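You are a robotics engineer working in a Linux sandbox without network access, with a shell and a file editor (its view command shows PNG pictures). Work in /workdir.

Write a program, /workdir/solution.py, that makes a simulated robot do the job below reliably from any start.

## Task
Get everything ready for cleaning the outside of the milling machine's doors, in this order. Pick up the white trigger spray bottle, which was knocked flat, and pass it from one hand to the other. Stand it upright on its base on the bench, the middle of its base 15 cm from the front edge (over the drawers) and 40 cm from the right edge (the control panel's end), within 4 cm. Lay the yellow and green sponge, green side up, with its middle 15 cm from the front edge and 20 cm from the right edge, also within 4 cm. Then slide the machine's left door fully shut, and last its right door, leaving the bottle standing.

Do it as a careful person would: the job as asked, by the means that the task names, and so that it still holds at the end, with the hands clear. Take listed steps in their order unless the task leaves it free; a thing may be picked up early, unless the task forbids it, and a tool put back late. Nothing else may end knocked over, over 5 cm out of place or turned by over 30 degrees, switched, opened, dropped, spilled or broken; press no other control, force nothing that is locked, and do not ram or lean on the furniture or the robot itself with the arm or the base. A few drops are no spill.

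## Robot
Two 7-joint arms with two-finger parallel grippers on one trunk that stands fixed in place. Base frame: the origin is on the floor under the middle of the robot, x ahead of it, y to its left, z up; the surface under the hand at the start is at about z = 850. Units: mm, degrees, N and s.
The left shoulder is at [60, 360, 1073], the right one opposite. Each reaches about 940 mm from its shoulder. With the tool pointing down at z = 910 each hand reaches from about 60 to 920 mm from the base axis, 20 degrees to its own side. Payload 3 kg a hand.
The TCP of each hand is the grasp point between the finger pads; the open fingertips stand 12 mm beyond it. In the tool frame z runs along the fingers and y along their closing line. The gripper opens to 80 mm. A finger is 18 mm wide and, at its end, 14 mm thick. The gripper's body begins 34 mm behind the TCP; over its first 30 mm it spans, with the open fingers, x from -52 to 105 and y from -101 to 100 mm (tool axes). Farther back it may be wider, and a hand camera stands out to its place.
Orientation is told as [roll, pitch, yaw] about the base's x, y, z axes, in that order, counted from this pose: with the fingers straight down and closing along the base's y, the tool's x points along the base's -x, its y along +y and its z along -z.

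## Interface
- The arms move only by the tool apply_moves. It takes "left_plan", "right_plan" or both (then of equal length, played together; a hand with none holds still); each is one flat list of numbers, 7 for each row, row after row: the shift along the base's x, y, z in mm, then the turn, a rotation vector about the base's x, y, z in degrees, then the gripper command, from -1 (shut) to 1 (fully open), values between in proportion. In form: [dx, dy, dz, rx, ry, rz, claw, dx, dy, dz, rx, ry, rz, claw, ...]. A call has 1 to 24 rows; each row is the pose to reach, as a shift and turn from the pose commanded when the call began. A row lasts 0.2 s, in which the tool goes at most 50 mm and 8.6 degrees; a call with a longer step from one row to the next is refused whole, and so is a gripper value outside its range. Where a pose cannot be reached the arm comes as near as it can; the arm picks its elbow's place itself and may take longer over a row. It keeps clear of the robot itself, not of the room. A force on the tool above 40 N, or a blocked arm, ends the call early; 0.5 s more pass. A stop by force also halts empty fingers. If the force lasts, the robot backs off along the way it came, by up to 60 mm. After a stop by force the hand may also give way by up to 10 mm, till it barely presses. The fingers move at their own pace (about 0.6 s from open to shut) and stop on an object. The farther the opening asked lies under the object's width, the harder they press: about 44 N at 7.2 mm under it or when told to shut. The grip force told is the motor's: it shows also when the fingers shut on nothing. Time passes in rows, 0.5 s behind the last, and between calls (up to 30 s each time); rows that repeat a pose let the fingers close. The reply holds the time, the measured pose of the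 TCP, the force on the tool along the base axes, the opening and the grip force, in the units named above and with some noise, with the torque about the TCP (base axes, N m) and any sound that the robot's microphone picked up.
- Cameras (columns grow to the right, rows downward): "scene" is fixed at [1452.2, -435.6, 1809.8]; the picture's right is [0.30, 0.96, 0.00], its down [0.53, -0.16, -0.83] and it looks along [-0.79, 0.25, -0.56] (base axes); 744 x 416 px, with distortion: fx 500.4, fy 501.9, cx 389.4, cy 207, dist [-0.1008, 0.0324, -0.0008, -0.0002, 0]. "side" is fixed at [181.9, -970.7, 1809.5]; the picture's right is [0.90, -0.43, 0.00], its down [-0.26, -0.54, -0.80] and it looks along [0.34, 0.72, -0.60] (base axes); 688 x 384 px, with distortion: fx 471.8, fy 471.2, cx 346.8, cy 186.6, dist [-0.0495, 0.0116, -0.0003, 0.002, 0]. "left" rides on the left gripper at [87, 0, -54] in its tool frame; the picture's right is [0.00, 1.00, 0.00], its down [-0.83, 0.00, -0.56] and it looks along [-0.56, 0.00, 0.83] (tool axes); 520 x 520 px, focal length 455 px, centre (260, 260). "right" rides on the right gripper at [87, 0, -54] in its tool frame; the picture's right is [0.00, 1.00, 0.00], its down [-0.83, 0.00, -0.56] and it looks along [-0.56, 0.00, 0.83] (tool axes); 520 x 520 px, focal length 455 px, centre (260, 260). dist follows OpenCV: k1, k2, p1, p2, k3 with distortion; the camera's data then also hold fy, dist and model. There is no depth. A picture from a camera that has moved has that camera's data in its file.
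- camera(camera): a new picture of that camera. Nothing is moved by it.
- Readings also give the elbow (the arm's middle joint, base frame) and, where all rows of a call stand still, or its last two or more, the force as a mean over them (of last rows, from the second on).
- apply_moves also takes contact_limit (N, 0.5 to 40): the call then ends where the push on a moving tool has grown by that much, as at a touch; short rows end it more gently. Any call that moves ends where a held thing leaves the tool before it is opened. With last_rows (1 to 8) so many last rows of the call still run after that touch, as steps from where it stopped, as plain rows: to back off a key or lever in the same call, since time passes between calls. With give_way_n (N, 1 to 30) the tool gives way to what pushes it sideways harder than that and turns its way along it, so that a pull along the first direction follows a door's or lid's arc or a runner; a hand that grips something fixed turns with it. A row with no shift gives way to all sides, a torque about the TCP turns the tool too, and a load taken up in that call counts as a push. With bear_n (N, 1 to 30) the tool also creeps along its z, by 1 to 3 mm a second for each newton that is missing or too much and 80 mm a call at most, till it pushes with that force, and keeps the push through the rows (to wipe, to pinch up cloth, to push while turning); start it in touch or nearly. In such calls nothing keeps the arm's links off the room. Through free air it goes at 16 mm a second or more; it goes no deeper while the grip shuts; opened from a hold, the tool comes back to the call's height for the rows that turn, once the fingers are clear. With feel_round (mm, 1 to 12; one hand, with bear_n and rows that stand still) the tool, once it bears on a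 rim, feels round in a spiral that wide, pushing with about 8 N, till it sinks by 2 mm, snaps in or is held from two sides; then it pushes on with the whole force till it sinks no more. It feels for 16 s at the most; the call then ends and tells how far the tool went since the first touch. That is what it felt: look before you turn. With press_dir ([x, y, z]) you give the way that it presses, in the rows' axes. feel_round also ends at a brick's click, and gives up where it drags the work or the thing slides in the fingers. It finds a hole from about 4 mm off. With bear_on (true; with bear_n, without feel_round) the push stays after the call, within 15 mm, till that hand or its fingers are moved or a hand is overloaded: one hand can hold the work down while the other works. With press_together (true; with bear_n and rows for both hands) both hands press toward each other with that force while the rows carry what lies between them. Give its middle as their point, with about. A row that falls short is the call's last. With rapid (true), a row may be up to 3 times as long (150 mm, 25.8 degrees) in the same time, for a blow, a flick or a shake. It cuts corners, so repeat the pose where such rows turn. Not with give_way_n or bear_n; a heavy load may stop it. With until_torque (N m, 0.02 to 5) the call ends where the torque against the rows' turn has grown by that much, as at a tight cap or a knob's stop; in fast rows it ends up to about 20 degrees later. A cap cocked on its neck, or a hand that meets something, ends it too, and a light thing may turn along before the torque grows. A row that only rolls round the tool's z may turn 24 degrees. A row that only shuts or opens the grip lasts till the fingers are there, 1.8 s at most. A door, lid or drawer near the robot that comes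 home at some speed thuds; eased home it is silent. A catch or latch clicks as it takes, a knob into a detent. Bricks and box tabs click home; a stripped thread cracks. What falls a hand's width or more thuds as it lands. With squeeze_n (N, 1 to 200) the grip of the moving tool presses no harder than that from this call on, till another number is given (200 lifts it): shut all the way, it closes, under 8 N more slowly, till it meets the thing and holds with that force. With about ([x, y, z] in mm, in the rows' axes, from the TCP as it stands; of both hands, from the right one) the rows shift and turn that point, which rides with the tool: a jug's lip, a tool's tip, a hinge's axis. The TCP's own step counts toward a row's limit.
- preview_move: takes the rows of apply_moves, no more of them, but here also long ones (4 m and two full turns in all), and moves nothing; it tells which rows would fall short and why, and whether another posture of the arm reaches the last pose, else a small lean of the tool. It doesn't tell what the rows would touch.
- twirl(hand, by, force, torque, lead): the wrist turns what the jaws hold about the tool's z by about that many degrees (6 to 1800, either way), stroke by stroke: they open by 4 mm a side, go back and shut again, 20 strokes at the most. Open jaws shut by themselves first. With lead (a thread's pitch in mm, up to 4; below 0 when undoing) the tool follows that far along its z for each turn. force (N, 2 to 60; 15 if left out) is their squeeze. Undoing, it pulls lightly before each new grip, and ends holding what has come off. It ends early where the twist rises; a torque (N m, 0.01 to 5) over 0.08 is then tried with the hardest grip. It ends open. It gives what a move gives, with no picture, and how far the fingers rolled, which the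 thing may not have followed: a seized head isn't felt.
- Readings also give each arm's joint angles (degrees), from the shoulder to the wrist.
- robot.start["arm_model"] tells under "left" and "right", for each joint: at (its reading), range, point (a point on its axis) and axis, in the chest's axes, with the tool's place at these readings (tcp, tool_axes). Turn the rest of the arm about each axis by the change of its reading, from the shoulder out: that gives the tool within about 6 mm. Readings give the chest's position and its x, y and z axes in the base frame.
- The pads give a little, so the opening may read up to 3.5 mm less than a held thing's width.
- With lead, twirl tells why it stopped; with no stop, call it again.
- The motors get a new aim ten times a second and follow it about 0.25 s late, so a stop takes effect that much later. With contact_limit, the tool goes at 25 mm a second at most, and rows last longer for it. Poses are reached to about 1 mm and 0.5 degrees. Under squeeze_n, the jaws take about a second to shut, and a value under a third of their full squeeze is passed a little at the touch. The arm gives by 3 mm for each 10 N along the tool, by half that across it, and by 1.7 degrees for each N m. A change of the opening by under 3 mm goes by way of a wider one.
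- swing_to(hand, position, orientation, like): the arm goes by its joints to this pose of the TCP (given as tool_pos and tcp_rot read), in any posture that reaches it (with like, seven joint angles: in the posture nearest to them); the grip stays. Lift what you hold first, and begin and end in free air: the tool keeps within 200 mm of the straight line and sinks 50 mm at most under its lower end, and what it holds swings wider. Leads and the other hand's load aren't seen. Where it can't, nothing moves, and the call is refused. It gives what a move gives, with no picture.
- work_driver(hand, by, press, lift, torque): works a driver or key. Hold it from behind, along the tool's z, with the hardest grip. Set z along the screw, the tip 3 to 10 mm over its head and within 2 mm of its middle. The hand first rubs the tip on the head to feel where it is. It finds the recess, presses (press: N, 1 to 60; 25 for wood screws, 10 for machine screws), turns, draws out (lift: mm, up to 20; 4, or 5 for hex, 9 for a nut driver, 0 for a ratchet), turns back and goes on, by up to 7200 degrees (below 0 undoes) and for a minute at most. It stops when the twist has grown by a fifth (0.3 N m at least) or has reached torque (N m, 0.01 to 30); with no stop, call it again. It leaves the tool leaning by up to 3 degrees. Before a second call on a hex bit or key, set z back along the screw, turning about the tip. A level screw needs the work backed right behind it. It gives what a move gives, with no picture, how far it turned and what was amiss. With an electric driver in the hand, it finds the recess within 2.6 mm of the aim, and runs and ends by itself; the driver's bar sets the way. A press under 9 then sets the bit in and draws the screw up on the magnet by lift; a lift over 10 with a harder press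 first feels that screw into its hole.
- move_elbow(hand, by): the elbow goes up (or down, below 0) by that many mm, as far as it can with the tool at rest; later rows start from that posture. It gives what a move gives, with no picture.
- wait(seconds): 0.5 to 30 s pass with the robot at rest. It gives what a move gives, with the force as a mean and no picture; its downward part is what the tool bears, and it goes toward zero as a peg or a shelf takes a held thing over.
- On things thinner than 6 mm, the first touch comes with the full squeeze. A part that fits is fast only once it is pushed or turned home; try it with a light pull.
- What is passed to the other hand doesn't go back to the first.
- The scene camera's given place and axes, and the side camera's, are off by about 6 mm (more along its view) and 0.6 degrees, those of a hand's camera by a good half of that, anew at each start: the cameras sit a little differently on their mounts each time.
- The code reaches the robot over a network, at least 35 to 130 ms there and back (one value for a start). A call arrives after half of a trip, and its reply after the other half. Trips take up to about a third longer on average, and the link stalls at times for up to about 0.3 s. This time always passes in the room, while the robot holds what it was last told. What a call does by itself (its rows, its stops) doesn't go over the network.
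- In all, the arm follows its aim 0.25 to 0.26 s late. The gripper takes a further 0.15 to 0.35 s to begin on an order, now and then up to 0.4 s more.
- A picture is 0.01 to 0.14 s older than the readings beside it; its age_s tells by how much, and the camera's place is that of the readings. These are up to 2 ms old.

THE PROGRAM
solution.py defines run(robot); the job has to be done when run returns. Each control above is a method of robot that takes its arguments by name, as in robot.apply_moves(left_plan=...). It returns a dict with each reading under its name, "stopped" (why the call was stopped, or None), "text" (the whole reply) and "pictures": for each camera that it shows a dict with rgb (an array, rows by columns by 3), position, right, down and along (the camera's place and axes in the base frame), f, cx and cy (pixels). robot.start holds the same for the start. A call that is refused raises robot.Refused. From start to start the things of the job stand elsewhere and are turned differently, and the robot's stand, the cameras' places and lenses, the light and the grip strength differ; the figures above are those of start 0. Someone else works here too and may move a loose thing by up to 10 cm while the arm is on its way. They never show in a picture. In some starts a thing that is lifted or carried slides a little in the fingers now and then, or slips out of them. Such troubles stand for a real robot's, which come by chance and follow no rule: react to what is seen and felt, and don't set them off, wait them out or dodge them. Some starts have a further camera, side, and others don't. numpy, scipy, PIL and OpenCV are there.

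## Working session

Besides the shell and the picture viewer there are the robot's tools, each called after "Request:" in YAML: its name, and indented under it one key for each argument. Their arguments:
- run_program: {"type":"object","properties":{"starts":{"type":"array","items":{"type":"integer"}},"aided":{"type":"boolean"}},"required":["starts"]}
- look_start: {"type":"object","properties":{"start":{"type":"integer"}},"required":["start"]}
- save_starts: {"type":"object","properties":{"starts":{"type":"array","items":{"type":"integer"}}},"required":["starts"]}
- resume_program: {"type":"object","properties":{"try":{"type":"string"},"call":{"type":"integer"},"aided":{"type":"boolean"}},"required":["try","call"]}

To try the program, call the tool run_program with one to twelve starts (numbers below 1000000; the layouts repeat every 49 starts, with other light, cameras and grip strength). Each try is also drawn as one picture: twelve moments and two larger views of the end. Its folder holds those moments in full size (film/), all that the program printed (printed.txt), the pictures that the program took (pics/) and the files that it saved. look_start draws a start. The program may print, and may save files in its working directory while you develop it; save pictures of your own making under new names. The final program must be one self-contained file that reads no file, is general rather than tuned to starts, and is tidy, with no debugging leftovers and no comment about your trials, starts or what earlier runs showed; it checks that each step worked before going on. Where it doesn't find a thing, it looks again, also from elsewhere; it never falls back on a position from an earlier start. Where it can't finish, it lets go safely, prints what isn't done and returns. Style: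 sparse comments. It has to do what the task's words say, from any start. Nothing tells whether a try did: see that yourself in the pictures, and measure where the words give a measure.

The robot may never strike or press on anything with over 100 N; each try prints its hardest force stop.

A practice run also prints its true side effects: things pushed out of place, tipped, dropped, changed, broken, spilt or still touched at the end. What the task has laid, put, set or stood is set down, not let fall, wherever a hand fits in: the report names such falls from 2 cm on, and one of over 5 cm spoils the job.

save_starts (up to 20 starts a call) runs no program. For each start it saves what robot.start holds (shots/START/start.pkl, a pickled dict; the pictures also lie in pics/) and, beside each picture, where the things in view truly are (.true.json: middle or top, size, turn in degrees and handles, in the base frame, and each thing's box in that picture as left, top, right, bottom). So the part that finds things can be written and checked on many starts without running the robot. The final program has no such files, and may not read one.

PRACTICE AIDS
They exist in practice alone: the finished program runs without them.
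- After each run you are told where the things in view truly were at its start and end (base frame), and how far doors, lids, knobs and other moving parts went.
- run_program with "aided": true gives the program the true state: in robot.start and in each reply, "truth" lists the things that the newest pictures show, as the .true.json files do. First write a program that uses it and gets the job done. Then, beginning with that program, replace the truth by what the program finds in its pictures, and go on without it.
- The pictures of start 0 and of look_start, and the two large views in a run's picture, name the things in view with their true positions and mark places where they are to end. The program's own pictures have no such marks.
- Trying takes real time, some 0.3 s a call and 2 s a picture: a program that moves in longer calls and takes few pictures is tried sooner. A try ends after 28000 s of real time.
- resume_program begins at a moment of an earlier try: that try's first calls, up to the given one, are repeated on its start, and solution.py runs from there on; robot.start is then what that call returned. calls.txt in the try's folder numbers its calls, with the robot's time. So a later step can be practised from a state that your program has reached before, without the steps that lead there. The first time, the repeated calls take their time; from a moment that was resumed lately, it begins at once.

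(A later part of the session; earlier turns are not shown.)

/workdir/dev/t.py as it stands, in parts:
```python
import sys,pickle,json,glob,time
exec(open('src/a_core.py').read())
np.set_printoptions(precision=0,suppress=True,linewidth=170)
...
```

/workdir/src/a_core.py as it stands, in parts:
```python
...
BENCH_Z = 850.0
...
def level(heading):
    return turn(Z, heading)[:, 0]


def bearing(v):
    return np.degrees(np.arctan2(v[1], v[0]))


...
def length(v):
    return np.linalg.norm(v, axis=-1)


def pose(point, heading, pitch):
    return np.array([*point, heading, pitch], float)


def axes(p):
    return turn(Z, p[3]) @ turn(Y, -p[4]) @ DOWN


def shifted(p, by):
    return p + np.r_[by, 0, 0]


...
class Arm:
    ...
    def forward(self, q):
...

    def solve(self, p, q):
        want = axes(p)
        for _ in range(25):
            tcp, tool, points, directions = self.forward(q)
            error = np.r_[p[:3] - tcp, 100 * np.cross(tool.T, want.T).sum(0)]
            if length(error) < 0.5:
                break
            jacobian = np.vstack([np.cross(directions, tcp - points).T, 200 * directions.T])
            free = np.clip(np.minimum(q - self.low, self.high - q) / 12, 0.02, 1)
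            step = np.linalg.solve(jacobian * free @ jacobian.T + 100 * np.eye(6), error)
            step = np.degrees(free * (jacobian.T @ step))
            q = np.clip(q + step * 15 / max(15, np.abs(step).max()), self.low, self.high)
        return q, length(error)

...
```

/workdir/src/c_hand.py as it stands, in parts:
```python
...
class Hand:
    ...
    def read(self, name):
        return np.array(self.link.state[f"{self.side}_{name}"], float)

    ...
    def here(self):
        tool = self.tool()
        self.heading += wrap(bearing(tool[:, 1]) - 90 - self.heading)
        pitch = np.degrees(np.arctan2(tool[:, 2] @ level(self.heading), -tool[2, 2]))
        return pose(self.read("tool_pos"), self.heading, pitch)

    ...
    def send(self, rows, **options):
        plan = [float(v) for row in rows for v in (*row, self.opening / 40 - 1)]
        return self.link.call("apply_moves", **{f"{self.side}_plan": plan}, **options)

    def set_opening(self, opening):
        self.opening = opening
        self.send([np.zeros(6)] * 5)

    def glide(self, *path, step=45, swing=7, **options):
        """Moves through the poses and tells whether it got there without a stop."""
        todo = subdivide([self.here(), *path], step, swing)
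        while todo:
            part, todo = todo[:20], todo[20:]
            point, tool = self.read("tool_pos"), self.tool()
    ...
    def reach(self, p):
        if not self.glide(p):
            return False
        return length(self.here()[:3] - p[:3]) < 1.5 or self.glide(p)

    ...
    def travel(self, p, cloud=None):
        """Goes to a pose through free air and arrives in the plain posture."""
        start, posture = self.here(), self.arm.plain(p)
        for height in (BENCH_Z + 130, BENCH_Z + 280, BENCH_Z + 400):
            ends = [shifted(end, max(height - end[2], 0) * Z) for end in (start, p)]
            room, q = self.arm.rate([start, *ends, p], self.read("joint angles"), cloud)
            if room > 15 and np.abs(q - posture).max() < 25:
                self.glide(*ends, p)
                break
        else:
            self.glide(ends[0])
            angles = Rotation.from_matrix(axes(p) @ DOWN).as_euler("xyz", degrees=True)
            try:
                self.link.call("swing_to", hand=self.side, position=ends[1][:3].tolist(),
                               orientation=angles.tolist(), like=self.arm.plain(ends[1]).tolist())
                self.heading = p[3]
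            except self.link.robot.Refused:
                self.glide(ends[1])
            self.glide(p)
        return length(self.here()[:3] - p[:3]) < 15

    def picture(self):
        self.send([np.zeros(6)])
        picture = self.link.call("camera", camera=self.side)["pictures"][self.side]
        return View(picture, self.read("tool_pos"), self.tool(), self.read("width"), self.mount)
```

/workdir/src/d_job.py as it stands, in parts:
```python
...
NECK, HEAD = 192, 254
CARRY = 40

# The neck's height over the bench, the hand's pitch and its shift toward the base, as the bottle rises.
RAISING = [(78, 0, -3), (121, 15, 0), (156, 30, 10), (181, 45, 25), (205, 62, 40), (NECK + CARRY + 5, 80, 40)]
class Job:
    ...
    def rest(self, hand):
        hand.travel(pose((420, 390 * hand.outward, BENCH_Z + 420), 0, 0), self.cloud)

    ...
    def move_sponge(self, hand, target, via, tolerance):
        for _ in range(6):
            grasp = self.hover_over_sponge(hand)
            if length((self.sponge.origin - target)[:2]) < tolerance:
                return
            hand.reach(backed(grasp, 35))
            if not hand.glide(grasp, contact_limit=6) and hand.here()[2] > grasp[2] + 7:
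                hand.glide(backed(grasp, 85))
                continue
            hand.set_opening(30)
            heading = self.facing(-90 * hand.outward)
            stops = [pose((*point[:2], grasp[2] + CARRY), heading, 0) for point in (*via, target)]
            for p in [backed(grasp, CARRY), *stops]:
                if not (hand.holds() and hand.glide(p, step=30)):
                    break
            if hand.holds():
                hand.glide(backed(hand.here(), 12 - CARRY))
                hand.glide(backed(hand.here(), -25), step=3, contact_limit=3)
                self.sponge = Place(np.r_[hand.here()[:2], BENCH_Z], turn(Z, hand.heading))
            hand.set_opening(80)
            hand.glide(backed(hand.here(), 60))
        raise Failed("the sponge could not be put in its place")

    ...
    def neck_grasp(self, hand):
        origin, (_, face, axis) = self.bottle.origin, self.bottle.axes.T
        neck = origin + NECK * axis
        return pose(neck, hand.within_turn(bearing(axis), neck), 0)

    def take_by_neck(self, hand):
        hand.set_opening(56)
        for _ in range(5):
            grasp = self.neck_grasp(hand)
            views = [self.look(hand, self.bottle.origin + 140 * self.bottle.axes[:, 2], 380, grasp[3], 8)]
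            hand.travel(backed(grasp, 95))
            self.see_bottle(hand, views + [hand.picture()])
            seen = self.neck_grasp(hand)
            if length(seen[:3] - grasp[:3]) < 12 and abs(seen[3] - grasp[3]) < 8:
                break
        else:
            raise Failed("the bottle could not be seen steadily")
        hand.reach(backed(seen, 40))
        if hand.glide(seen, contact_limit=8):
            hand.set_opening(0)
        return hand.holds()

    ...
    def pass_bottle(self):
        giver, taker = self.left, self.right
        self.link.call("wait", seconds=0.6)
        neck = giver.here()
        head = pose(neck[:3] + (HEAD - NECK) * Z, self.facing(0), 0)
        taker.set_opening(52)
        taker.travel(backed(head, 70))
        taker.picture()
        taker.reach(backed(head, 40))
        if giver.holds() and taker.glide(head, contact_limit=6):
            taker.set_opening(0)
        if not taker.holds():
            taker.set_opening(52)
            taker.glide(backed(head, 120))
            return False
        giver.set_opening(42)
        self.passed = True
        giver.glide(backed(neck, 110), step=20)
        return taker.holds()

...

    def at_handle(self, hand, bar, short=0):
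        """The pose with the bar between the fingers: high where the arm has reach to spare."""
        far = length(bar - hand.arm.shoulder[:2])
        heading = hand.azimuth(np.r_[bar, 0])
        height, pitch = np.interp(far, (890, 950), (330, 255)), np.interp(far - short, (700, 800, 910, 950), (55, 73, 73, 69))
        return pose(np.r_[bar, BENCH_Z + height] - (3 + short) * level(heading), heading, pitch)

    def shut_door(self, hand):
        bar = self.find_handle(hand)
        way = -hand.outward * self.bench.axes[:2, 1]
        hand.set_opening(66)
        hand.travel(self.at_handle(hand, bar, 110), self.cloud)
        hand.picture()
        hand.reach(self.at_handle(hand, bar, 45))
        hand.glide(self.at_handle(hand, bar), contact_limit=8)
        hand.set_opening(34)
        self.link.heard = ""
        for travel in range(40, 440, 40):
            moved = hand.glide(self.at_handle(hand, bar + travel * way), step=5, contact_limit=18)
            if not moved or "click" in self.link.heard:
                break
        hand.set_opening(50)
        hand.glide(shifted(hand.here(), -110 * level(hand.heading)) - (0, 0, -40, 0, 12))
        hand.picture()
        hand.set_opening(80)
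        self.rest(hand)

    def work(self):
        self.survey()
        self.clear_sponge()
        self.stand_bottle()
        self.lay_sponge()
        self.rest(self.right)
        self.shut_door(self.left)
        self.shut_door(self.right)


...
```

View /workdir/runs/011_start11/film.png

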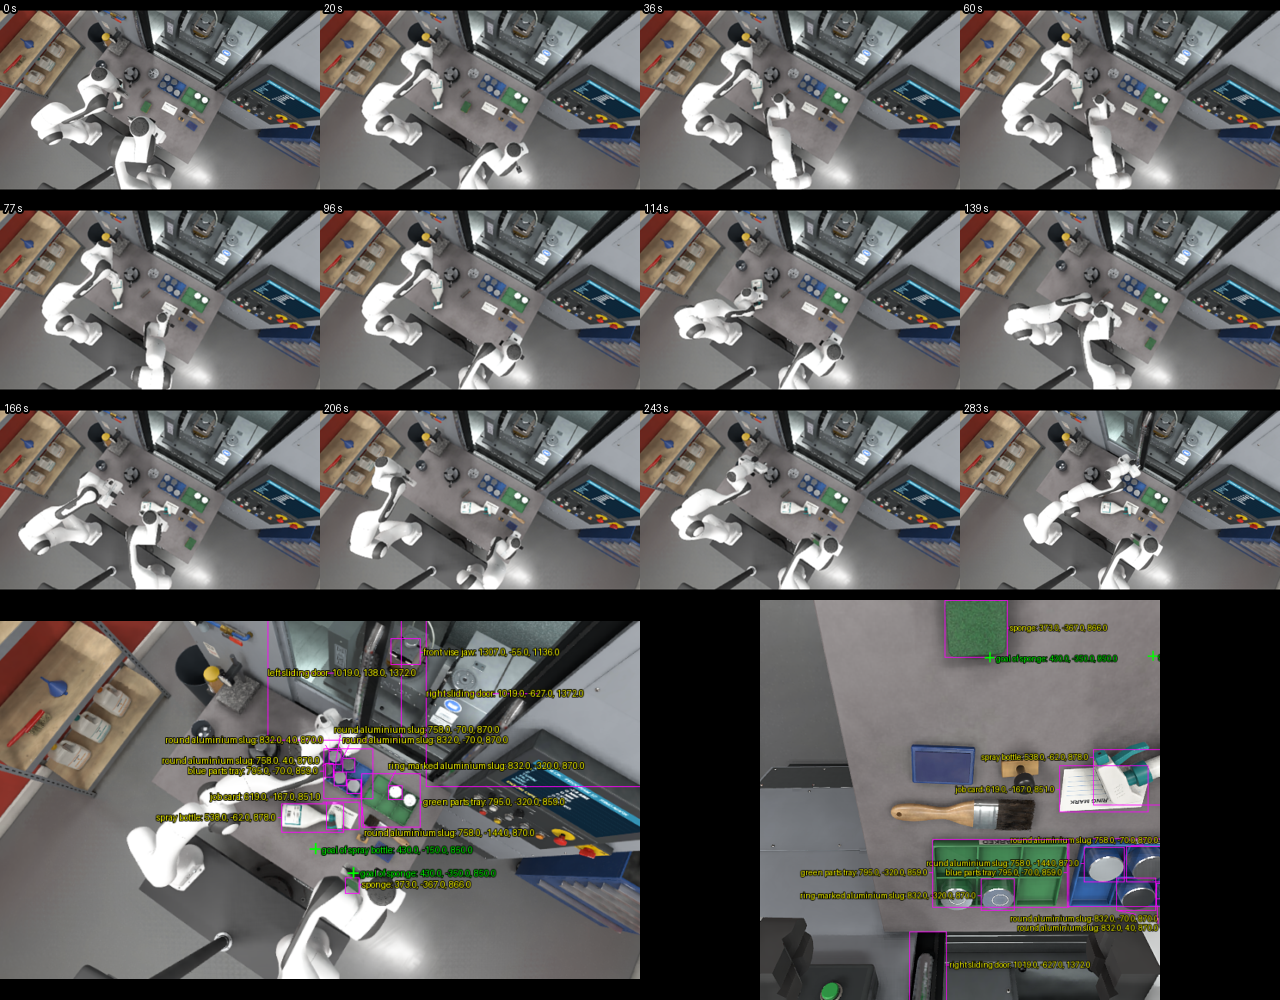

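```bash
cd /workdir; ls runs/011_start11 runs/011_start11/film; head -c 1200 runs/011_start11/calls.txt; echo; sed -n '40,150p' runs/010_start11/log.txt | sed 's/ [0-9.]* 353.0 */ /' | awk '{print substr($0,1,175)}' | grep -v "camer\|picture<" | awk 'NR%1==0' | sed 's/apply //; s/glide<//' | head -90
```

```text
runs/011_start11:
calls.txt
film
film.png
log.txt
printed.txt
solution.py

runs/011_start11/film:
00_0s.png
01_20s.png
02_36s.png
03_60s.png
04_77s.png
05_96s.png
06_114s.png
07_139s.png
08_166s.png
09_206s.png
10_243s.png
11_283s.png
1 0.8 s apply_moves
2 0.9 s camera
3 2.9 s apply_moves
4 3.7 s apply_moves
5 3.8 s camera
6 7.4 s apply_moves
7 8.2 s apply_moves
8 8.4 s camera
9 11.2 s apply_moves
10 12.0 s apply_moves
11 12.1 s camera
12 12.9 s apply_moves
13 13.0 s camera
14 15.4 s apply_moves
15 16.2 s apply_moves
16 16.3 s camera
17 17.1 s apply_moves
18 20.3 s swing_to
19 21.1 s apply_moves
20 21.9 s apply_moves
21 22.0 s camera
22 24.8 s apply_moves
23 25.6 s apply_moves
24 25.7 s camera
25 26.6 s apply_moves
26 29.5 s apply_moves
27 30.3 s apply_moves
28 31.1 s apply_moves
29 31.2 s camera
30 32.0 s apply_moves
31 34.5 s swing_to
32 36.5 s apply_moves
33 37.3 s apply_moves
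34 37.4 s camera
35 38.4 s apply_moves
36 39.2 s apply_moves
37 41.2 s apply_moves
38 43.1 s apply_moves
39 44.5 s apply_moves
40 45.9 s apply_moves
41 47.6 s apply_moves
42 49.8 s apply_moves
43 50.8 s apply_moves
44 52.2 s apply_moves
45 53.0 s apply_moves
46 53.1 s camera
47 54.1 s apply_moves
48 54.9 s apply_moves
49 56.9 s apply_moves
50 58.7 s apply_moves
51 60.2 s apply_moves
52 63.4 s apply_moves
53 64.2 s apply_moves
54 65.9 s apply_moves
55 68.0 s apply_moves
56 69.1 s apply_moves
57 70.3 s apply_moves
58 71.1 s apply_moves
59
40 45.7 move_sponge<clear_sponge r [502, 25, 873] F [-1, 1, 8] w 31.3 10 q [41, 23, 0, 119, 0, 38, 38] B [463, 311, 877] -51.0 91 S [502, 25, 866] 
41 47.0 move_sponge<clear_sponge r [503, 26, 874] F [-1, -1, 6] w 31.3 11 q [41, 23, 0, 120, 0, 38, 38] B [463, 311, 877] -51.0 91 S [503, 26, 866] stopped in row 
42 49.4 set_opening<move_sponge<clear_sponge r [503, 27, 874] F [0, 0, 0] w 79.9 0 q [41, 23, 0, 120, 0, 37, 38] B [463, 311, 877] -51.0 91 S [503, 27, 866] 
43 50.4 move_sponge<clear_sponge r [500, 25, 931] F [0, 2, -1] w 79.9 0 q [40, 16, 1, 119, 0, 45, 38] B [463, 311, 877] -51.0 91 S [503, 27, 866] 
44 51.8 travel<hover_over_sponge r [504, 28, 962] F [0, 0, 0] w 79.9 0 q [40, 14, 1, 117, 0, 49, 38] B [463, 311, 877] -51.0 91 S [503, 27, 866] 
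47 53.7 reach<move_sponge r [502, 27, 913] F [-1, -1, 2] w 79.9 0 q [40, 18, 1, 119, -1, 42, 39] B [463, 311, 877] -51.0 91 S [503, 27, 866] 
48 54.5 reach<move_sponge r [503, 27, 913] F [0, 0, 1] w 79.9 0 q [40, 19, 1, 119, 0, 43, 39] B [463, 311, 877] -51.0 91 S [503, 27, 866] 
49 56.5 move_sponge<clear_sponge r [503, 27, 875] F [-1, 0, 0] w 79.9 0 q [40, 23, 1, 119, -1, 38, 39] B [463, 311, 877] -51.0 91 S [503, 27, 866] 
50 57.9 set_opening<move_sponge<clear_sponge r [504, 28, 878] F [0, 0, 1] w 34.6 13 q [40, 22, 1, 119, -1, 39, 39] B [463, 311, 877] -51.0 91 S [504, 28, 867] stopped in
51 59.4 move_sponge<clear_sponge r [503, 26, 916] F [0, 0, 0] w 29.8 11 q [40, 18, 1, 119, 0, 43, 39] B [463, 311, 877] -51.0 91 S [503, 26, 903] 
52 60.2 move_sponge<clear_sponge r [503, 26, 916] F [0, 0, 0] w 32.1 9 q [40, 18, 2, 119, -1, 43, 39] B [463, 311, 877] -51.0 91 S [503, 25, 903] stopped in row 1 
53 61.7 move_sponge<clear_sponge r [503, 26, 888] F [0, 0, 1] w 46.6 4 q [40, 21, 2, 119, -1, 40, 39] B [463, 311, 877] -51.0 91 S [503, 26, 876] stopped in row 1 
54 62.6 move_sponge<clear_sponge r [503, 26, 887] F [1, 0, 0] w 44.2 4 q [40, 21, 2, 119, -1, 40, 39] B [463, 311, 877] -51.0 91 S [503, 26, 874] stopped in row 2 
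55 64.8 set_opening<move_sponge<clear_sponge r [502, 26, 887] F [0, 0, 0] w 79.9 0 q [40, 21, 2, 119, -1, 40, 39] B [463, 311, 877] -51.0 91 S [502, 26, 866] 
56 65.8 move_sponge<clear_sponge r [503, 27, 949] F [1, 0, 0] w 79.9 0 q [39, 15, 2, 118, -1, 47, 39] B [463, 311, 877] -51.0 91 S [502, 26, 866] 
57 67.1 travel<hover_over_sponge r [503, 26, 961] F [1, 0, 0] w 79.9 0 q [39, 14, 2, 117, -1, 49, 39] B [463, 311, 877] -51.0 91 S [502, 26, 866] 
60 69.0 reach<move_sponge r [501, 25, 913] F [0, 0, 0] w 79.9 0 q [39, 18, 2, 119, -1, 42, 39] B [463, 311, 877] -51.0 91 S [502, 26, 866] 
61 69.8 reach<move_sponge r [503, 26, 911] F [0, 0, 0] w 79.9 0 q [39, 19, 2, 119, -1, 42, 39] B [463, 311, 877] -51.0 91 S [502, 26, 866] 
62 71.9 move_sponge<clear_sponge r [502, 25, 877] F [0, 0, 0] w 79.9 0 q [39, 22, 2, 120, -1, 38, 40] B [463, 311, 877] -51.0 91 S [502, 26, 866] 
63 73.7 set_opening<move_sponge<clear_sponge r [502, 26, 879] F [0, 0, 2] w 32.6 9 q [39, 22, 2, 120, -1, 38, 40] B [463, 311, 877] -51.0 91 S [502, 25, 867] stopped in 
64 75.2 move_sponge<clear_sponge r [502, 26, 916] F [-1, 0, 0] w 30.9 8 q [39, 18, 2, 119, -1, 43, 39] B [463, 311, 877] -51.0 91 S [502, 26, 901] 
65 78.6 move_sponge<clear_sponge r [480, -170, 916] F [0, 0, -1] w 30.8 8 q [21, 0, 4, 145, 0, 35, -65] B [463, 311, 877] -51.0 91 S [480, -171, 901] 
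66 80.4 move_sponge<clear_sponge r [485, -349, 918] F [0, 0, 0] w 30.8 8 q [10, -6, -8, 151, -1, 34, -88] B [463, 311, 877] -51.0 91 S [485, -349, 903] 
67 81.8 move_sponge<clear_sponge r [456, -460, 917] F [0, 0, 0] w 30.8 8 q [2, -8, -17, 154, -5, 34, -101] B [463, 311, 877] -51.0 91 S [456, -460, 902] 
68 82.6 move_sponge<clear_sponge r [455, -460, 890] F [0, 0, 0] w 30.8 8 q [2, -4, -17, 155, -3, 29, -102] B [463, 311, 877] -51.0 91 S [455, -460, 875] 
69 84.3 move_sponge<clear_sponge r [456, -460, 881] F [0, -1, 2] w 31.3 9 q [2, -2, -17, 155, -2, 27, -103] B [463, 311, 877] -51.0 91 S [456, -461, 868] stopped i
70 86.3 set_opening<move_sponge<clear_sponge r [456, -461, 880] F [-1, 0, 0] w 79.9 0 q [2, -2, -17, 155, -2, 27, -103] B [463, 311, 877] -51.0 91 S [455, -461, 866] 
71 87.3 move_sponge<clear_sponge r [454, -461, 940] F [0, 0, -1] w 79.9 0 q [2, -12, -16, 154, -6, 38, -100] B [463, 311, 877] -51.0 91 S [455, -461, 866] 
72 88.5 travel<hover_over_sponge r [455, -459, 962] F [1, -1, 0] w 79.9 0 q [2, -15, -16, 152, -6, 42, -100] B [463, 311, 877] -51.0 91 S [455, -461, 866] 
75 93.1 travel<rest r [421, -390, 1270] F [0, 0, 0] w 79.9 0 q [-13, -34, 6, 122, 3, 92, -8] B [463, 311, 877] -51.0 91 S [455, -461, 866] 
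76 95.3 travel<look l [489, 292, 1279] F [0, 0, 0] w 79.8 0 q [20, -2, -4, 89, -14, 120, -28] B [463, 311, 877] -51.0 91 S [455, -461, 866] 
79 98.2 set_opening<take_by_neck<stand_bottle l [489, 292, 1279] F [0, 0, 0] w 55.6 0 q [20, -2, -4, 89, -14, 120, -28] B [463, 311, 877] -51.0 91 S [455, -461, 866] 
80 99.0 travel<look l [489, 292, 1279] F [0, 0, 0] w 55.6 0 q [20, -2, -4, 89, -14, 120, -28] B [463, 311, 877] -51.0 91 S [455, -461, 866] 
81 102.1 swing travel<look<take_by_neck l [459, 306, 1250] F [0, 0, 0] w 55.6 0 q [8, -38, 7, 134, -18, 69, -123] B [463, 311, 877] -51.0 91 S [455, -461, 866] 
82 103.1 travel<look l [458, 305, 1169] F [-1, -1, 0] w 55.6 0 q [8, -39, 6, 146, -20, 58, -119] B [463, 311, 877] -51.0 91 S [455, -461, 866] 
85 106.0 travel<take_by_neck l [420, 272, 971] F [0, 1, 0] w 55.6 0 q [16, -22, -3, 158, -1, 44, -127] B [463, 311, 877] -51.0 91 S [455, -461, 866] 
88 108.0 reach<take_by_neck l [421, 274, 920] F [-1, 0, 0] w 55.6 0 q [16, -14, -3, 161, -1, 34, -127] B [463, 311, 877] -51.0 91 S [455, -461, 866] 
89 108.8 reach<take_by_neck l [420, 274, 917] F [0, 0, 1] w 55.6 0 q [16, -14, -3, 161, -1, 34, -126] B [463, 311, 877] -51.0 91 S [455, -461, 866] 
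90 110.9 take_by_neck<stand_bottle l [419, 274, 877] F [0, 0, 1] w 55.6 0 q [16, -7, -3, 162, -1, 25, -127] B [462, 310, 875] -51.0 95 S [455, -461, 866] 
91 112.9 set_opening<take_by_neck<stand_bottle l [418, 274, 878] F [0, -2, 1] w 30.0 35 q [17, -7, -3, 162, 0, 25, -128] B [462, 312, 877] -52.0 91 S [455, -461, 866] 
92 114.3 raise_bottle<stand_bottle l [417, 271, 928] F [1, 2, -5] w 30.0 34 q [16, -16, -3, 161, -2, 36, -126] B [459, 308, 912] -51.0 74 S [455, -461, 866] 
93 115.8 raise_bottle<stand_bottle l [419, 275, 971] F [1, 1, -4] w 29.6 34 q [19, -18, -10, 152, 10, 56, -138] B [457, 308, 942] -51.0 59 S [455, -461, 866] 
94 117.2 raise_bottle<stand_bottle l [426, 279, 1006] F [1, 0, -4] w 29.6 34 q [19, -12, -16, 141, 18, 74, -145] B [456, 306, 964] -50.0 44 S [455, -461, 866] 
95 118.4 raise_bottle<stand_bottle l [438, 289, 1031] F [1, 0, -4] w 29.6 35 q [18, -3, -20, 130, 24, 92, -151] B [459, 308, 980] -50.0 29 S [455, -461, 866] 
96 119.8 raise_bottle<stand_bottle l [450, 299, 1055] F [1, -1, -8] w 30.0 35 q [14, 8, -22, 118, 31, 111, -155] B [450, 301, 996] -49.0 1 S [455, -461, 866] 
97 121.2 raise_bottle<stand_bottle l [449, 298, 1087] F [0, 0, -8] w 29.6 34 q [10, 16, -22, 111, 38, 130, -155] B [445, 298, 1028] -48.0 4 S [455, -461, 866] 
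98 123.0 carry_bottle<stand_bottle l [446, 239, 1087] F [0, 1, -8] w 29.5 34 q [11, 5, -23, 131, 61, 115, -143] B [441, 235, 1028] -23.0 5 S [455, -461, 866] 
99 125.9 carry_bottle<stand_bottle l [429, 20, 1081] F [1, 0, -7] w 29.5 35 q [27, -4, -5, 150, 112, 85, -148] B [427, 12, 1023] 3.0 5 S [455, -461, 866] 
100 127.7 carry_bottle<stand_bottle l [429, -100, 1082] F [0, 0, -8] w 29.1 34 q [34, 2, 4, 137, 121, 66, -146] B [426, -98, 1020] 6.0 5 S [455, -461, 866] 
101 128.9 wait pass_bottle<stand_bottle<work r [421, -390, 1270] F [0, 0, 0] w 79.9 0 q [-13, -34, 6, 122, 3, 92, -8] B [427, -97, 1020] 6.0 6 S [455, -461, 866] 
102 131.0 set_opening<pass_bottle<stand_bottle r [421, -390, 1270] F [0, 0, 0] w 52.0 0 q [-13, -34, 6, 122, 3, 92, -8] B [427, -97, 1020] 6.0 5 S [455, -461, 866] 
103 131.8 travel<pass_bottle r [421, -390, 1270] F [0, 0, 0] w 52.0 0 q [-13, -34, 6, 122, 3, 92, -8] B [427, -97, 1020] 6.0 5 S [455, -461, 866] 
104 134.0 swing travel<pass_bottle<stand_bottle r [429, -99, 1250] F [0, 1, 0] w 52.0 0 q [34, -19, 1, 112, 0, 86, 35] B [427, -97, 1020] 6.0 5 S [455, -461, 866] 
105 134.8 travel<pass_bottle r [428, -100, 1216] F [-1, 0, 1] w 52.0 0 q [34, -20, 1, 118, 1, 82, 35] B [427, -97, 1020] 6.0 5 S [455, -461, 866] 
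108 136.6 reach<pass_bottle r [429, -100, 1182] F [0, 0, 0] w 52.0 0 q [33, -20, 2, 123, 1, 77, 35] B [427, -97, 1020] 6.0 5 S [455, -461, 866] 
109 137.4 reach<pass_bottle r [429, -100, 1184] F [1, 0, 0] w 52.0 0 q [33, -20, 2, 123, 1, 76, 34] B [427, -97, 1020] 6.0 5 S [455, -461, 866] 
110 139.6 pass_bottle<stand_bottle r [427, -100, 1144] F [0, -1, 0] w 52.0 0 q [33, -20, 2, 129, 0, 71, 35] B [427, -97, 1020] 6.0 5 S [455, -461, 866] 
111 141.6 set_opening<pass_bottle<stand_bottle r [428, -100, 1146] F [-1, -3, 1] w 25.3 34 q [33, -19, 2, 128, 0, 72, 34] B [427, -103, 1019] 6.0 1 S [455, -461, 866] 
112 143.4 set_opening<pass_bottle<stand_bottle l [430, -100, 1082] F [0, 0, 0] w 41.9 0 q [34, 2, 4, 137, 120, 66, -145] B [427, -101, 1016] 0.0 0 S [455, -461, 866] 
113 145.2 pass_bottle<stand_bottle l [428, 9, 1081] F [0, 1, 0] w 42.3 0 q [27, -7, -3, 148, 110, 75, -144] B [427, -101, 1016] 0.0 0 S [455, -461, 866] 
114 146.6 lower_bottle<stand_bottle r [432, -149, 1144] F [0, 0, -1] w 24.2 35 q [31, -23, -1, 132, -1, 72, 30] B [432, -150, 1017] 0.0 0 S [455, -461, 866] 
115 147.8 lower_bottle<stand_bottle r [430, -150, 1121] F [0, 0, -1] w 24.2 34 q [31, -24, -1, 136, 0, 68, 30] B [430, -149, 995] 0.0 0 S [455, -461, 866] 
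116 149.7 lower_bottle<stand_bottle r [430, -150, 1112] F [1, 0, 0] w 24.2 34 q [30, -23, -1, 137, 0, 66, 30] B [431, -150, 985] 0.0 0 S [455, -461, 866] stopped i
117 151.9 set_opening<lower_bottle<stand_bottle r [430, -150, 1112] F [1, 0, 0] w 59.9 0 q [30, -23, -1, 137, 0, 66, 30] B [432, -151, 985] 0.0 0 S [455, -461, 866] 
118 153.7 lower_bottle<stand_bottle r [429, -150, 1221] F [0, 0, 0] w 59.9 0 q [30, -24, 0, 122, 0, 82, 30] B [432, -151, 985] 0.0 0 S [455, -461, 866] 
119 155.7 set_opening<stand_bottle<work r [429, -150, 1221] F [0, 0, 0] w 80.1 0 q [30, -24, 0, 122, 0, 82, 30] B [432, -151, 985] 0.0 0 S [455, -461, 866] 
120 157.7 stand_bottle<work l [428, 160, 1180] F [0, -1, 0] w 42.3 0 q [12, -33, 0, 143, 49, 68, -96] B [432, -151, 985] 0.0 0 S [455, -461, 866] 
121 159.7 set_opening<stand_bottle<work l [428, 160, 1181] F [0, 0, 0] w 79.8 0 q [12, -33, 0, 142, 48, 68, -96] B [432, -151, 985] 0.0 0 S [455, -461, 866] 
122 163.8 travel<rest l [421, 390, 1269] F [1, 0, 0] w 79.8 0 q [-29, -36, 17, 122, 10, 93, -16] B [432, -151, 985] 0.0 0 S [455, -461, 866] 
123 164.7 travel<look r [430, -149, 1249] F [-1, 0, 0] w 80.1 0 q [30, -24, 0, 117, 0, 86, 30] B [432, -151, 985] 0.0 0 S [455, -461, 866] 
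124 167.6 swing travel<look<stand_bottle r [374, -305, 1262] F [0, 0, 0] w 80.1 0 q [10, -44, -3, 130, 4, 91, -62] B [432, -151, 985] 0.0 0 S [455, -461, 866] 
125 168.4 travel<look r [374, -305, 1262] F [0, 0, 1] w 80.1 0 q [10, -44, -2, 130, 3, 90, -61] B [432, -151, 985] 0.0 0 S [455, -461, 866] 
128 171.7 travel<look r [500, -300, 1262] F [0, 0, 1] w 80.1 0 q [22, -19, -13, 110, 1, 90, -106] B [432, -151, 985] 0.0 0 S [455, -461, 866] 
131 175.3 travel<hover_over_sponge r [456, -460, 963] F [0, -1, -1] w 80.1 0 q [8, -15, -23, 152, -9, 42, -98] B [432, -151, 985] 0.0 0 S [455, -461, 866] 
134 177.2 reach<move_sponge r [454, -462, 911] F [0, 1, 0] w 80.1 0 q [9, -8, -25, 154, -6, 33, -100] B [432, -151, 985] 0.0 0 S [455, -461, 866] 
135 179.1 move_sponge<lay_sponge r [455, -462, 878] F [0, 0, 0] w 80.1 0 q [10, -2, -25, 155, -2, 26, -103] B [432, -151, 985] 0.0 0 S [455, -461, 866] 
136 181.4 set_opening<move_sponge<lay_sponge r [455, -462, 880] F [-1, 0, 3] w 32.3 8 q [10, -2, -25, 155, -2, 26, -103] B [432, -151, 985] 0.0 0 S [455, -461, 867] stop
137 182.8 move_sponge<lay_sponge r [455, -461, 916] F [0, 0, 0] w 32.0 8 q [9, -9, -24, 154, -6, 34, -100] B [432, -151, 985] 0.0 0 S [455, -460, 900] stopped in r
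138 184.1 move_sponge<lay_sponge r [454, -462, 889] F [0, 0, 0] w 31.0 8 q [10, -4, -25, 155, -3, 28, -102] B [432, -151, 985] 0.0 0 S [455, -461, 872] 
139 185.6 move_sponge<lay_sponge r [455, -462, 883] F [0, 0, 2] w 31.3 8 q [10, -3, -25, 155, -2, 28, -103] B [432, -151, 985] 0.0 0 S [455, -460, 868] stopped in 
140 187.7 set_opening<move_sponge<lay_sponge r [455, -462, 882] F [0, 0, 0] w 80.1 0 q [10, -2, -25, 155, -2, 27, -103] B [432, -151, 985] 0.0 0 S [455, -460, 866] 
141 189.5 move_sponge<lay_sponge r [456, -460, 942] F [0, 0, 0] w 80.1 0 q [8, -12, -24, 153, -8, 39, -98] B [432, -151, 985] 0.0 0 S [455, -460, 866] 
142 190.7 travel<hover_over_sponge r [456, -464, 963] F [0, 0, 0] w 80.1 0 q [8, -15, -23, 152, -9, 42, -98] B [432, -151, 985] 0.0 0 S [455, -460, 866] 
145 192.6 reach<move_sponge r [455, -459, 913] F [-1, 0, 0] w 80.1 0 q [9, -8, -24, 154, -6, 33, -100] B [432, -151, 985] 0.0 0 S [455, -460, 866] 
146 194.6 move_sponge<lay_sponge r [456, -461, 878] F [1, -1, 0] w 80.1 0 q [10, -2, -25, 155, -1, 27, -103] B [432, -151, 985] 0.0 0 S [455, -460, 866] 
147 197.0 set_opening<move_sponge<lay_sponge r [456, -460, 880] F [0, 0, 2] w 32.5 8 q [10, -2, -25, 154, -2, 28, -102] B [432, -151, 985] 0.0 0 S [456, -460, 867] stopp
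148 198.6 move_sponge<lay_sponge r [456, -461, 916] F [-1, 0, 0] w 35.3 4 q [9, -8, -24, 154, -6, 34, -100] B [432, -151, 985] 0.0 0 S [456, -461, 900] stopped in 
149 200.0 move_sponge<lay_sponge r [455, -461, 888] F [0, 0, 0] w 31.8 8 q [10, -4, -25, 155, -3, 29, -102] B [432, -151, 985] 0.0 0 S [455, -461, 872] stopped in 
150 201.6 move_sponge<lay_sponge r [455, -461, 882] F [0, 0, 2] w 31.3 9 q [10, -2, -25, 155, -2, 28, -103] B [432, -151, 985] 0.0 0 S [455, -461, 868] stopped in 
```

```bash
cd /workdir; grep -o "^[0-9]* \|stopped.*" runs/010_start11/log.txt | grep -B1 stopped | grep -v "^--" | paste - - | cut -c1-150 | head -24; sed -n '37,39p' runs/010_start11/log.txt | cut -c1-150; for s in 1 10 12 14 16; do grep -A5 "^grip" runs/008_start$s/printed.txt | tail -6 | sed 's/.* L /L /; s/R \[.*\] -*[0-9.]* [0-9.]* //' | cut -c1-140 | head -3; done
```

```text
38 	stopped in row 2 (right hand): the held thing left the tool; the commanded pose is now the measured one
39 	stopped in row 2 (right hand): the held thing left the tool; the commanded pose is now the measured one
41 	stopped in row 3 (right hand): the force on the tool changed by as much as was asked; the commanded pose now l
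50 	stopped in row 2 (right hand): the held thing left the tool; the commanded pose is now the measured one
52 	stopped in row 1 (right hand): the held thing left the tool; the commanded pose is now the measured one
53 	stopped in row 1 (right hand): the held thing left the tool; the commanded pose is now the measured one
54 	stopped in row 2 (right hand): the held thing left the tool; the commanded pose is now the measured one
63 	stopped in row 3 (right hand): the held thing left the tool; the commanded pose is now the measured one
69 	stopped in row 6 (right hand): the force on the tool changed by as much as was asked; the commanded pose now l
116 	stopped in row 7 (right hand): the force on the tool changed by as much as was asked; the commanded pose now l
136 	stopped in row 4 (right hand): the held thing left the tool; the commanded pose is now the measured one
137 	stopped in row 2 (right hand): the held thing left the tool; the commanded pose is now the measured one
139 	stopped in row 4 (right hand): the force on the tool changed by as much as was asked; the commanded pose now l
147 	stopped in row 4 (right hand): the held thing left the tool; the commanded pose is now the measured one
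148 	stopped in row 2 (right hand): the held thing left the tool; the commanded pose is now the measured one
149 	stopped in row 1 (right hand): the held thing left the tool; the commanded pose is now the measured one
150 	stopped in row 5 (right hand): the force on the tool changed by as much as was asked; the commanded pose now l
158 	stopped in row 2 (right hand): the held thing left the tool; the commanded pose is now the measured one
161 	stopped in row 1 (right hand): the held thing left the tool; the commanded pose is now the measured one
162 	stopped in row 4 (right hand): the held thing left the tool; the commanded pose is now the measured one
37 41.4 apply glide<move_sponge<clear_sponge r [502, 26, 877] F [0, 0, 0] w 79.9 0 q [41, 22, 0, 120, 0, 38, 38] B [463, 311, 877] -51.0 91 S [502, 26
38 43.3 apply set_opening<move_sponge<clear_sponge r [502, 26, 878] F [0, 0, 3] w 34.1 7 q [41, 22, 0, 120, 0, 38, 38] B [463, 311, 877] -51.0 91 S [5
39 44.4 apply glide<move_sponge<clear_sponge r [502, 26, 900] F [0, -1, 0] w 31.9 8 q [41, 20, 0, 119, 0, 41, 38] B [463, 311, 877] -51.0 91 S [502, 2
L [427, 169, 868] 0.0 31.9 10.4  []
L [426, 169, 925] 0.1 27.7 13.2  []
L [427, 318, 926] -0.2 27.7 13.5  []
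L [450, 185, 871] 0.2 32.3 10.4  []
L [449, 186, 926] 0.2 29.7 12.3  []
L [450, 333, 927] -0.1 29.7 12.0  []
L [455, 68, 867] -0.4 32.5 10.0  []
L [454, 66, 926] 0.1 41.1 7.2  []
L [454, 216, 926] 0.5 30.8 11.3  []
L [446, 66, 867] -0.5 29.7 12.2  []
L [446, 66, 926] 0.3 29.7 11.7  []
L [446, 217, 925] -0.3 29.7 11.8  []
L [436, 107, 868] -0.7 30.8 10.6  []
L [438, 106, 926] -1.6 28.1 13.2  []
L [438, 257, 927] -0.7 28.1 12.8  []
```

```bash
cd /workdir; python3 - <<'EOF'
def sub(p,a,b):
    s=open(p).read(); assert a in s,(p,a); open(p,'w').write(s.replace(a,b))
sub('src/c_hand.py','''    def set_opening(self, opening):
        self.opening = opening
        self.send([np.zeros(6)] * 5)
''','''    def set_opening(self, opening):
        if opening != self.opening:
            self.opening = opening
            self.send([np.zeros(6)] * 5, squeeze_n=200)

    def grip(self, force):
        self.opening = 0
        self.send([np.zeros(6)] * 5, squeeze_n=force)
''')
sub('src/c_hand.py','''            if room > 15 and np.abs(q - posture).max() < 25:''','''            if room > 15 and length(self.arm.elbow(q) - self.arm.elbow(posture)) < 80 and abs(q[4] - posture[4]) < 60:''')
sub('src/a_core.py','''    def solve(self, p, q):''','''    def elbow(self, q):
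        return self.forward(q)[2][3]

    def solve(self, p, q):''')
sub('src/d_job.py','hand.set_opening(30)','hand.grip(13)')
sub('src/d_job.py','hand.set_opening(0)','hand.grip(200)')
sub('src/d_job.py','taker.set_opening(0)','taker.grip(200)')
sub('src/d_job.py','''        hand.set_opening(56)
        for''','''        hand.set_opening(48)
        for''')
sub('src/d_job.py','''        neck = origin + NECK * axis
''','''        neck = origin + NECK * axis - 2 * self.bottle.axes[:, 0]
''')
s=open('src/d_job.py').read()
a=s.index('    def at_handle'); b=s.index('    def work')
s=s[:a]+'''    def at_handle(self, hand, bar, short=0):
        """The pose with the bar between the fingers: high where the arm has reach to spare."""
        toward = bar - hand.arm.shoulder[:2]
        far = min(length(toward) - 3, REACH) - short
        height = np.interp(far + short, (885, REACH), (330, 250))
        pitch = np.interp(far, (700, 800, 905, REACH), (55, 73, 73, 68.5))
        return pose((*hand.arm.shoulder[:2] + far * toward / length(toward), BENCH_Z + height), bearing(toward), pitch)

    def shut_door(self, hand):
        bar = self.find_handle(hand)
        way = -hand.outward * self.bench.axes[:2, 1]
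        hand.set_opening(66)
        hand.travel(self.at_handle(hand, bar, 110), self.cloud)
        hand.picture()
        hand.reach(self.at_handle(hand, bar, 45))
        hand.glide(self.at_handle(hand, bar), contact_limit=8)
        hand.set_opening(34)
        self.link.heard = ""
        for travel in range(20, 440, 20):
            hand.glide(self.at_handle(hand, bar + travel * way), step=5, contact_limit=14)
            if "click" in self.link.heard or length(hand.read("wrist_force")) > 26:
                break
        hand.set_opening(44)
        hand.glide(shifted(hand.here(), -110 * level(hand.heading)) - (0, 0, -40, 0, 12))
        hand.picture()
        hand.set_opening(80)
        self.rest(hand)

'''+s[b:]
s=s.replace('CARRY = 40\n','CARRY = 40\nREACH = 942\n')
open('src/d_job.py','w').write(s)
EOF
cat src/[a-d]_*.py dev/log.py dev/truth.py > solution.py
```

```text
(no output)
```

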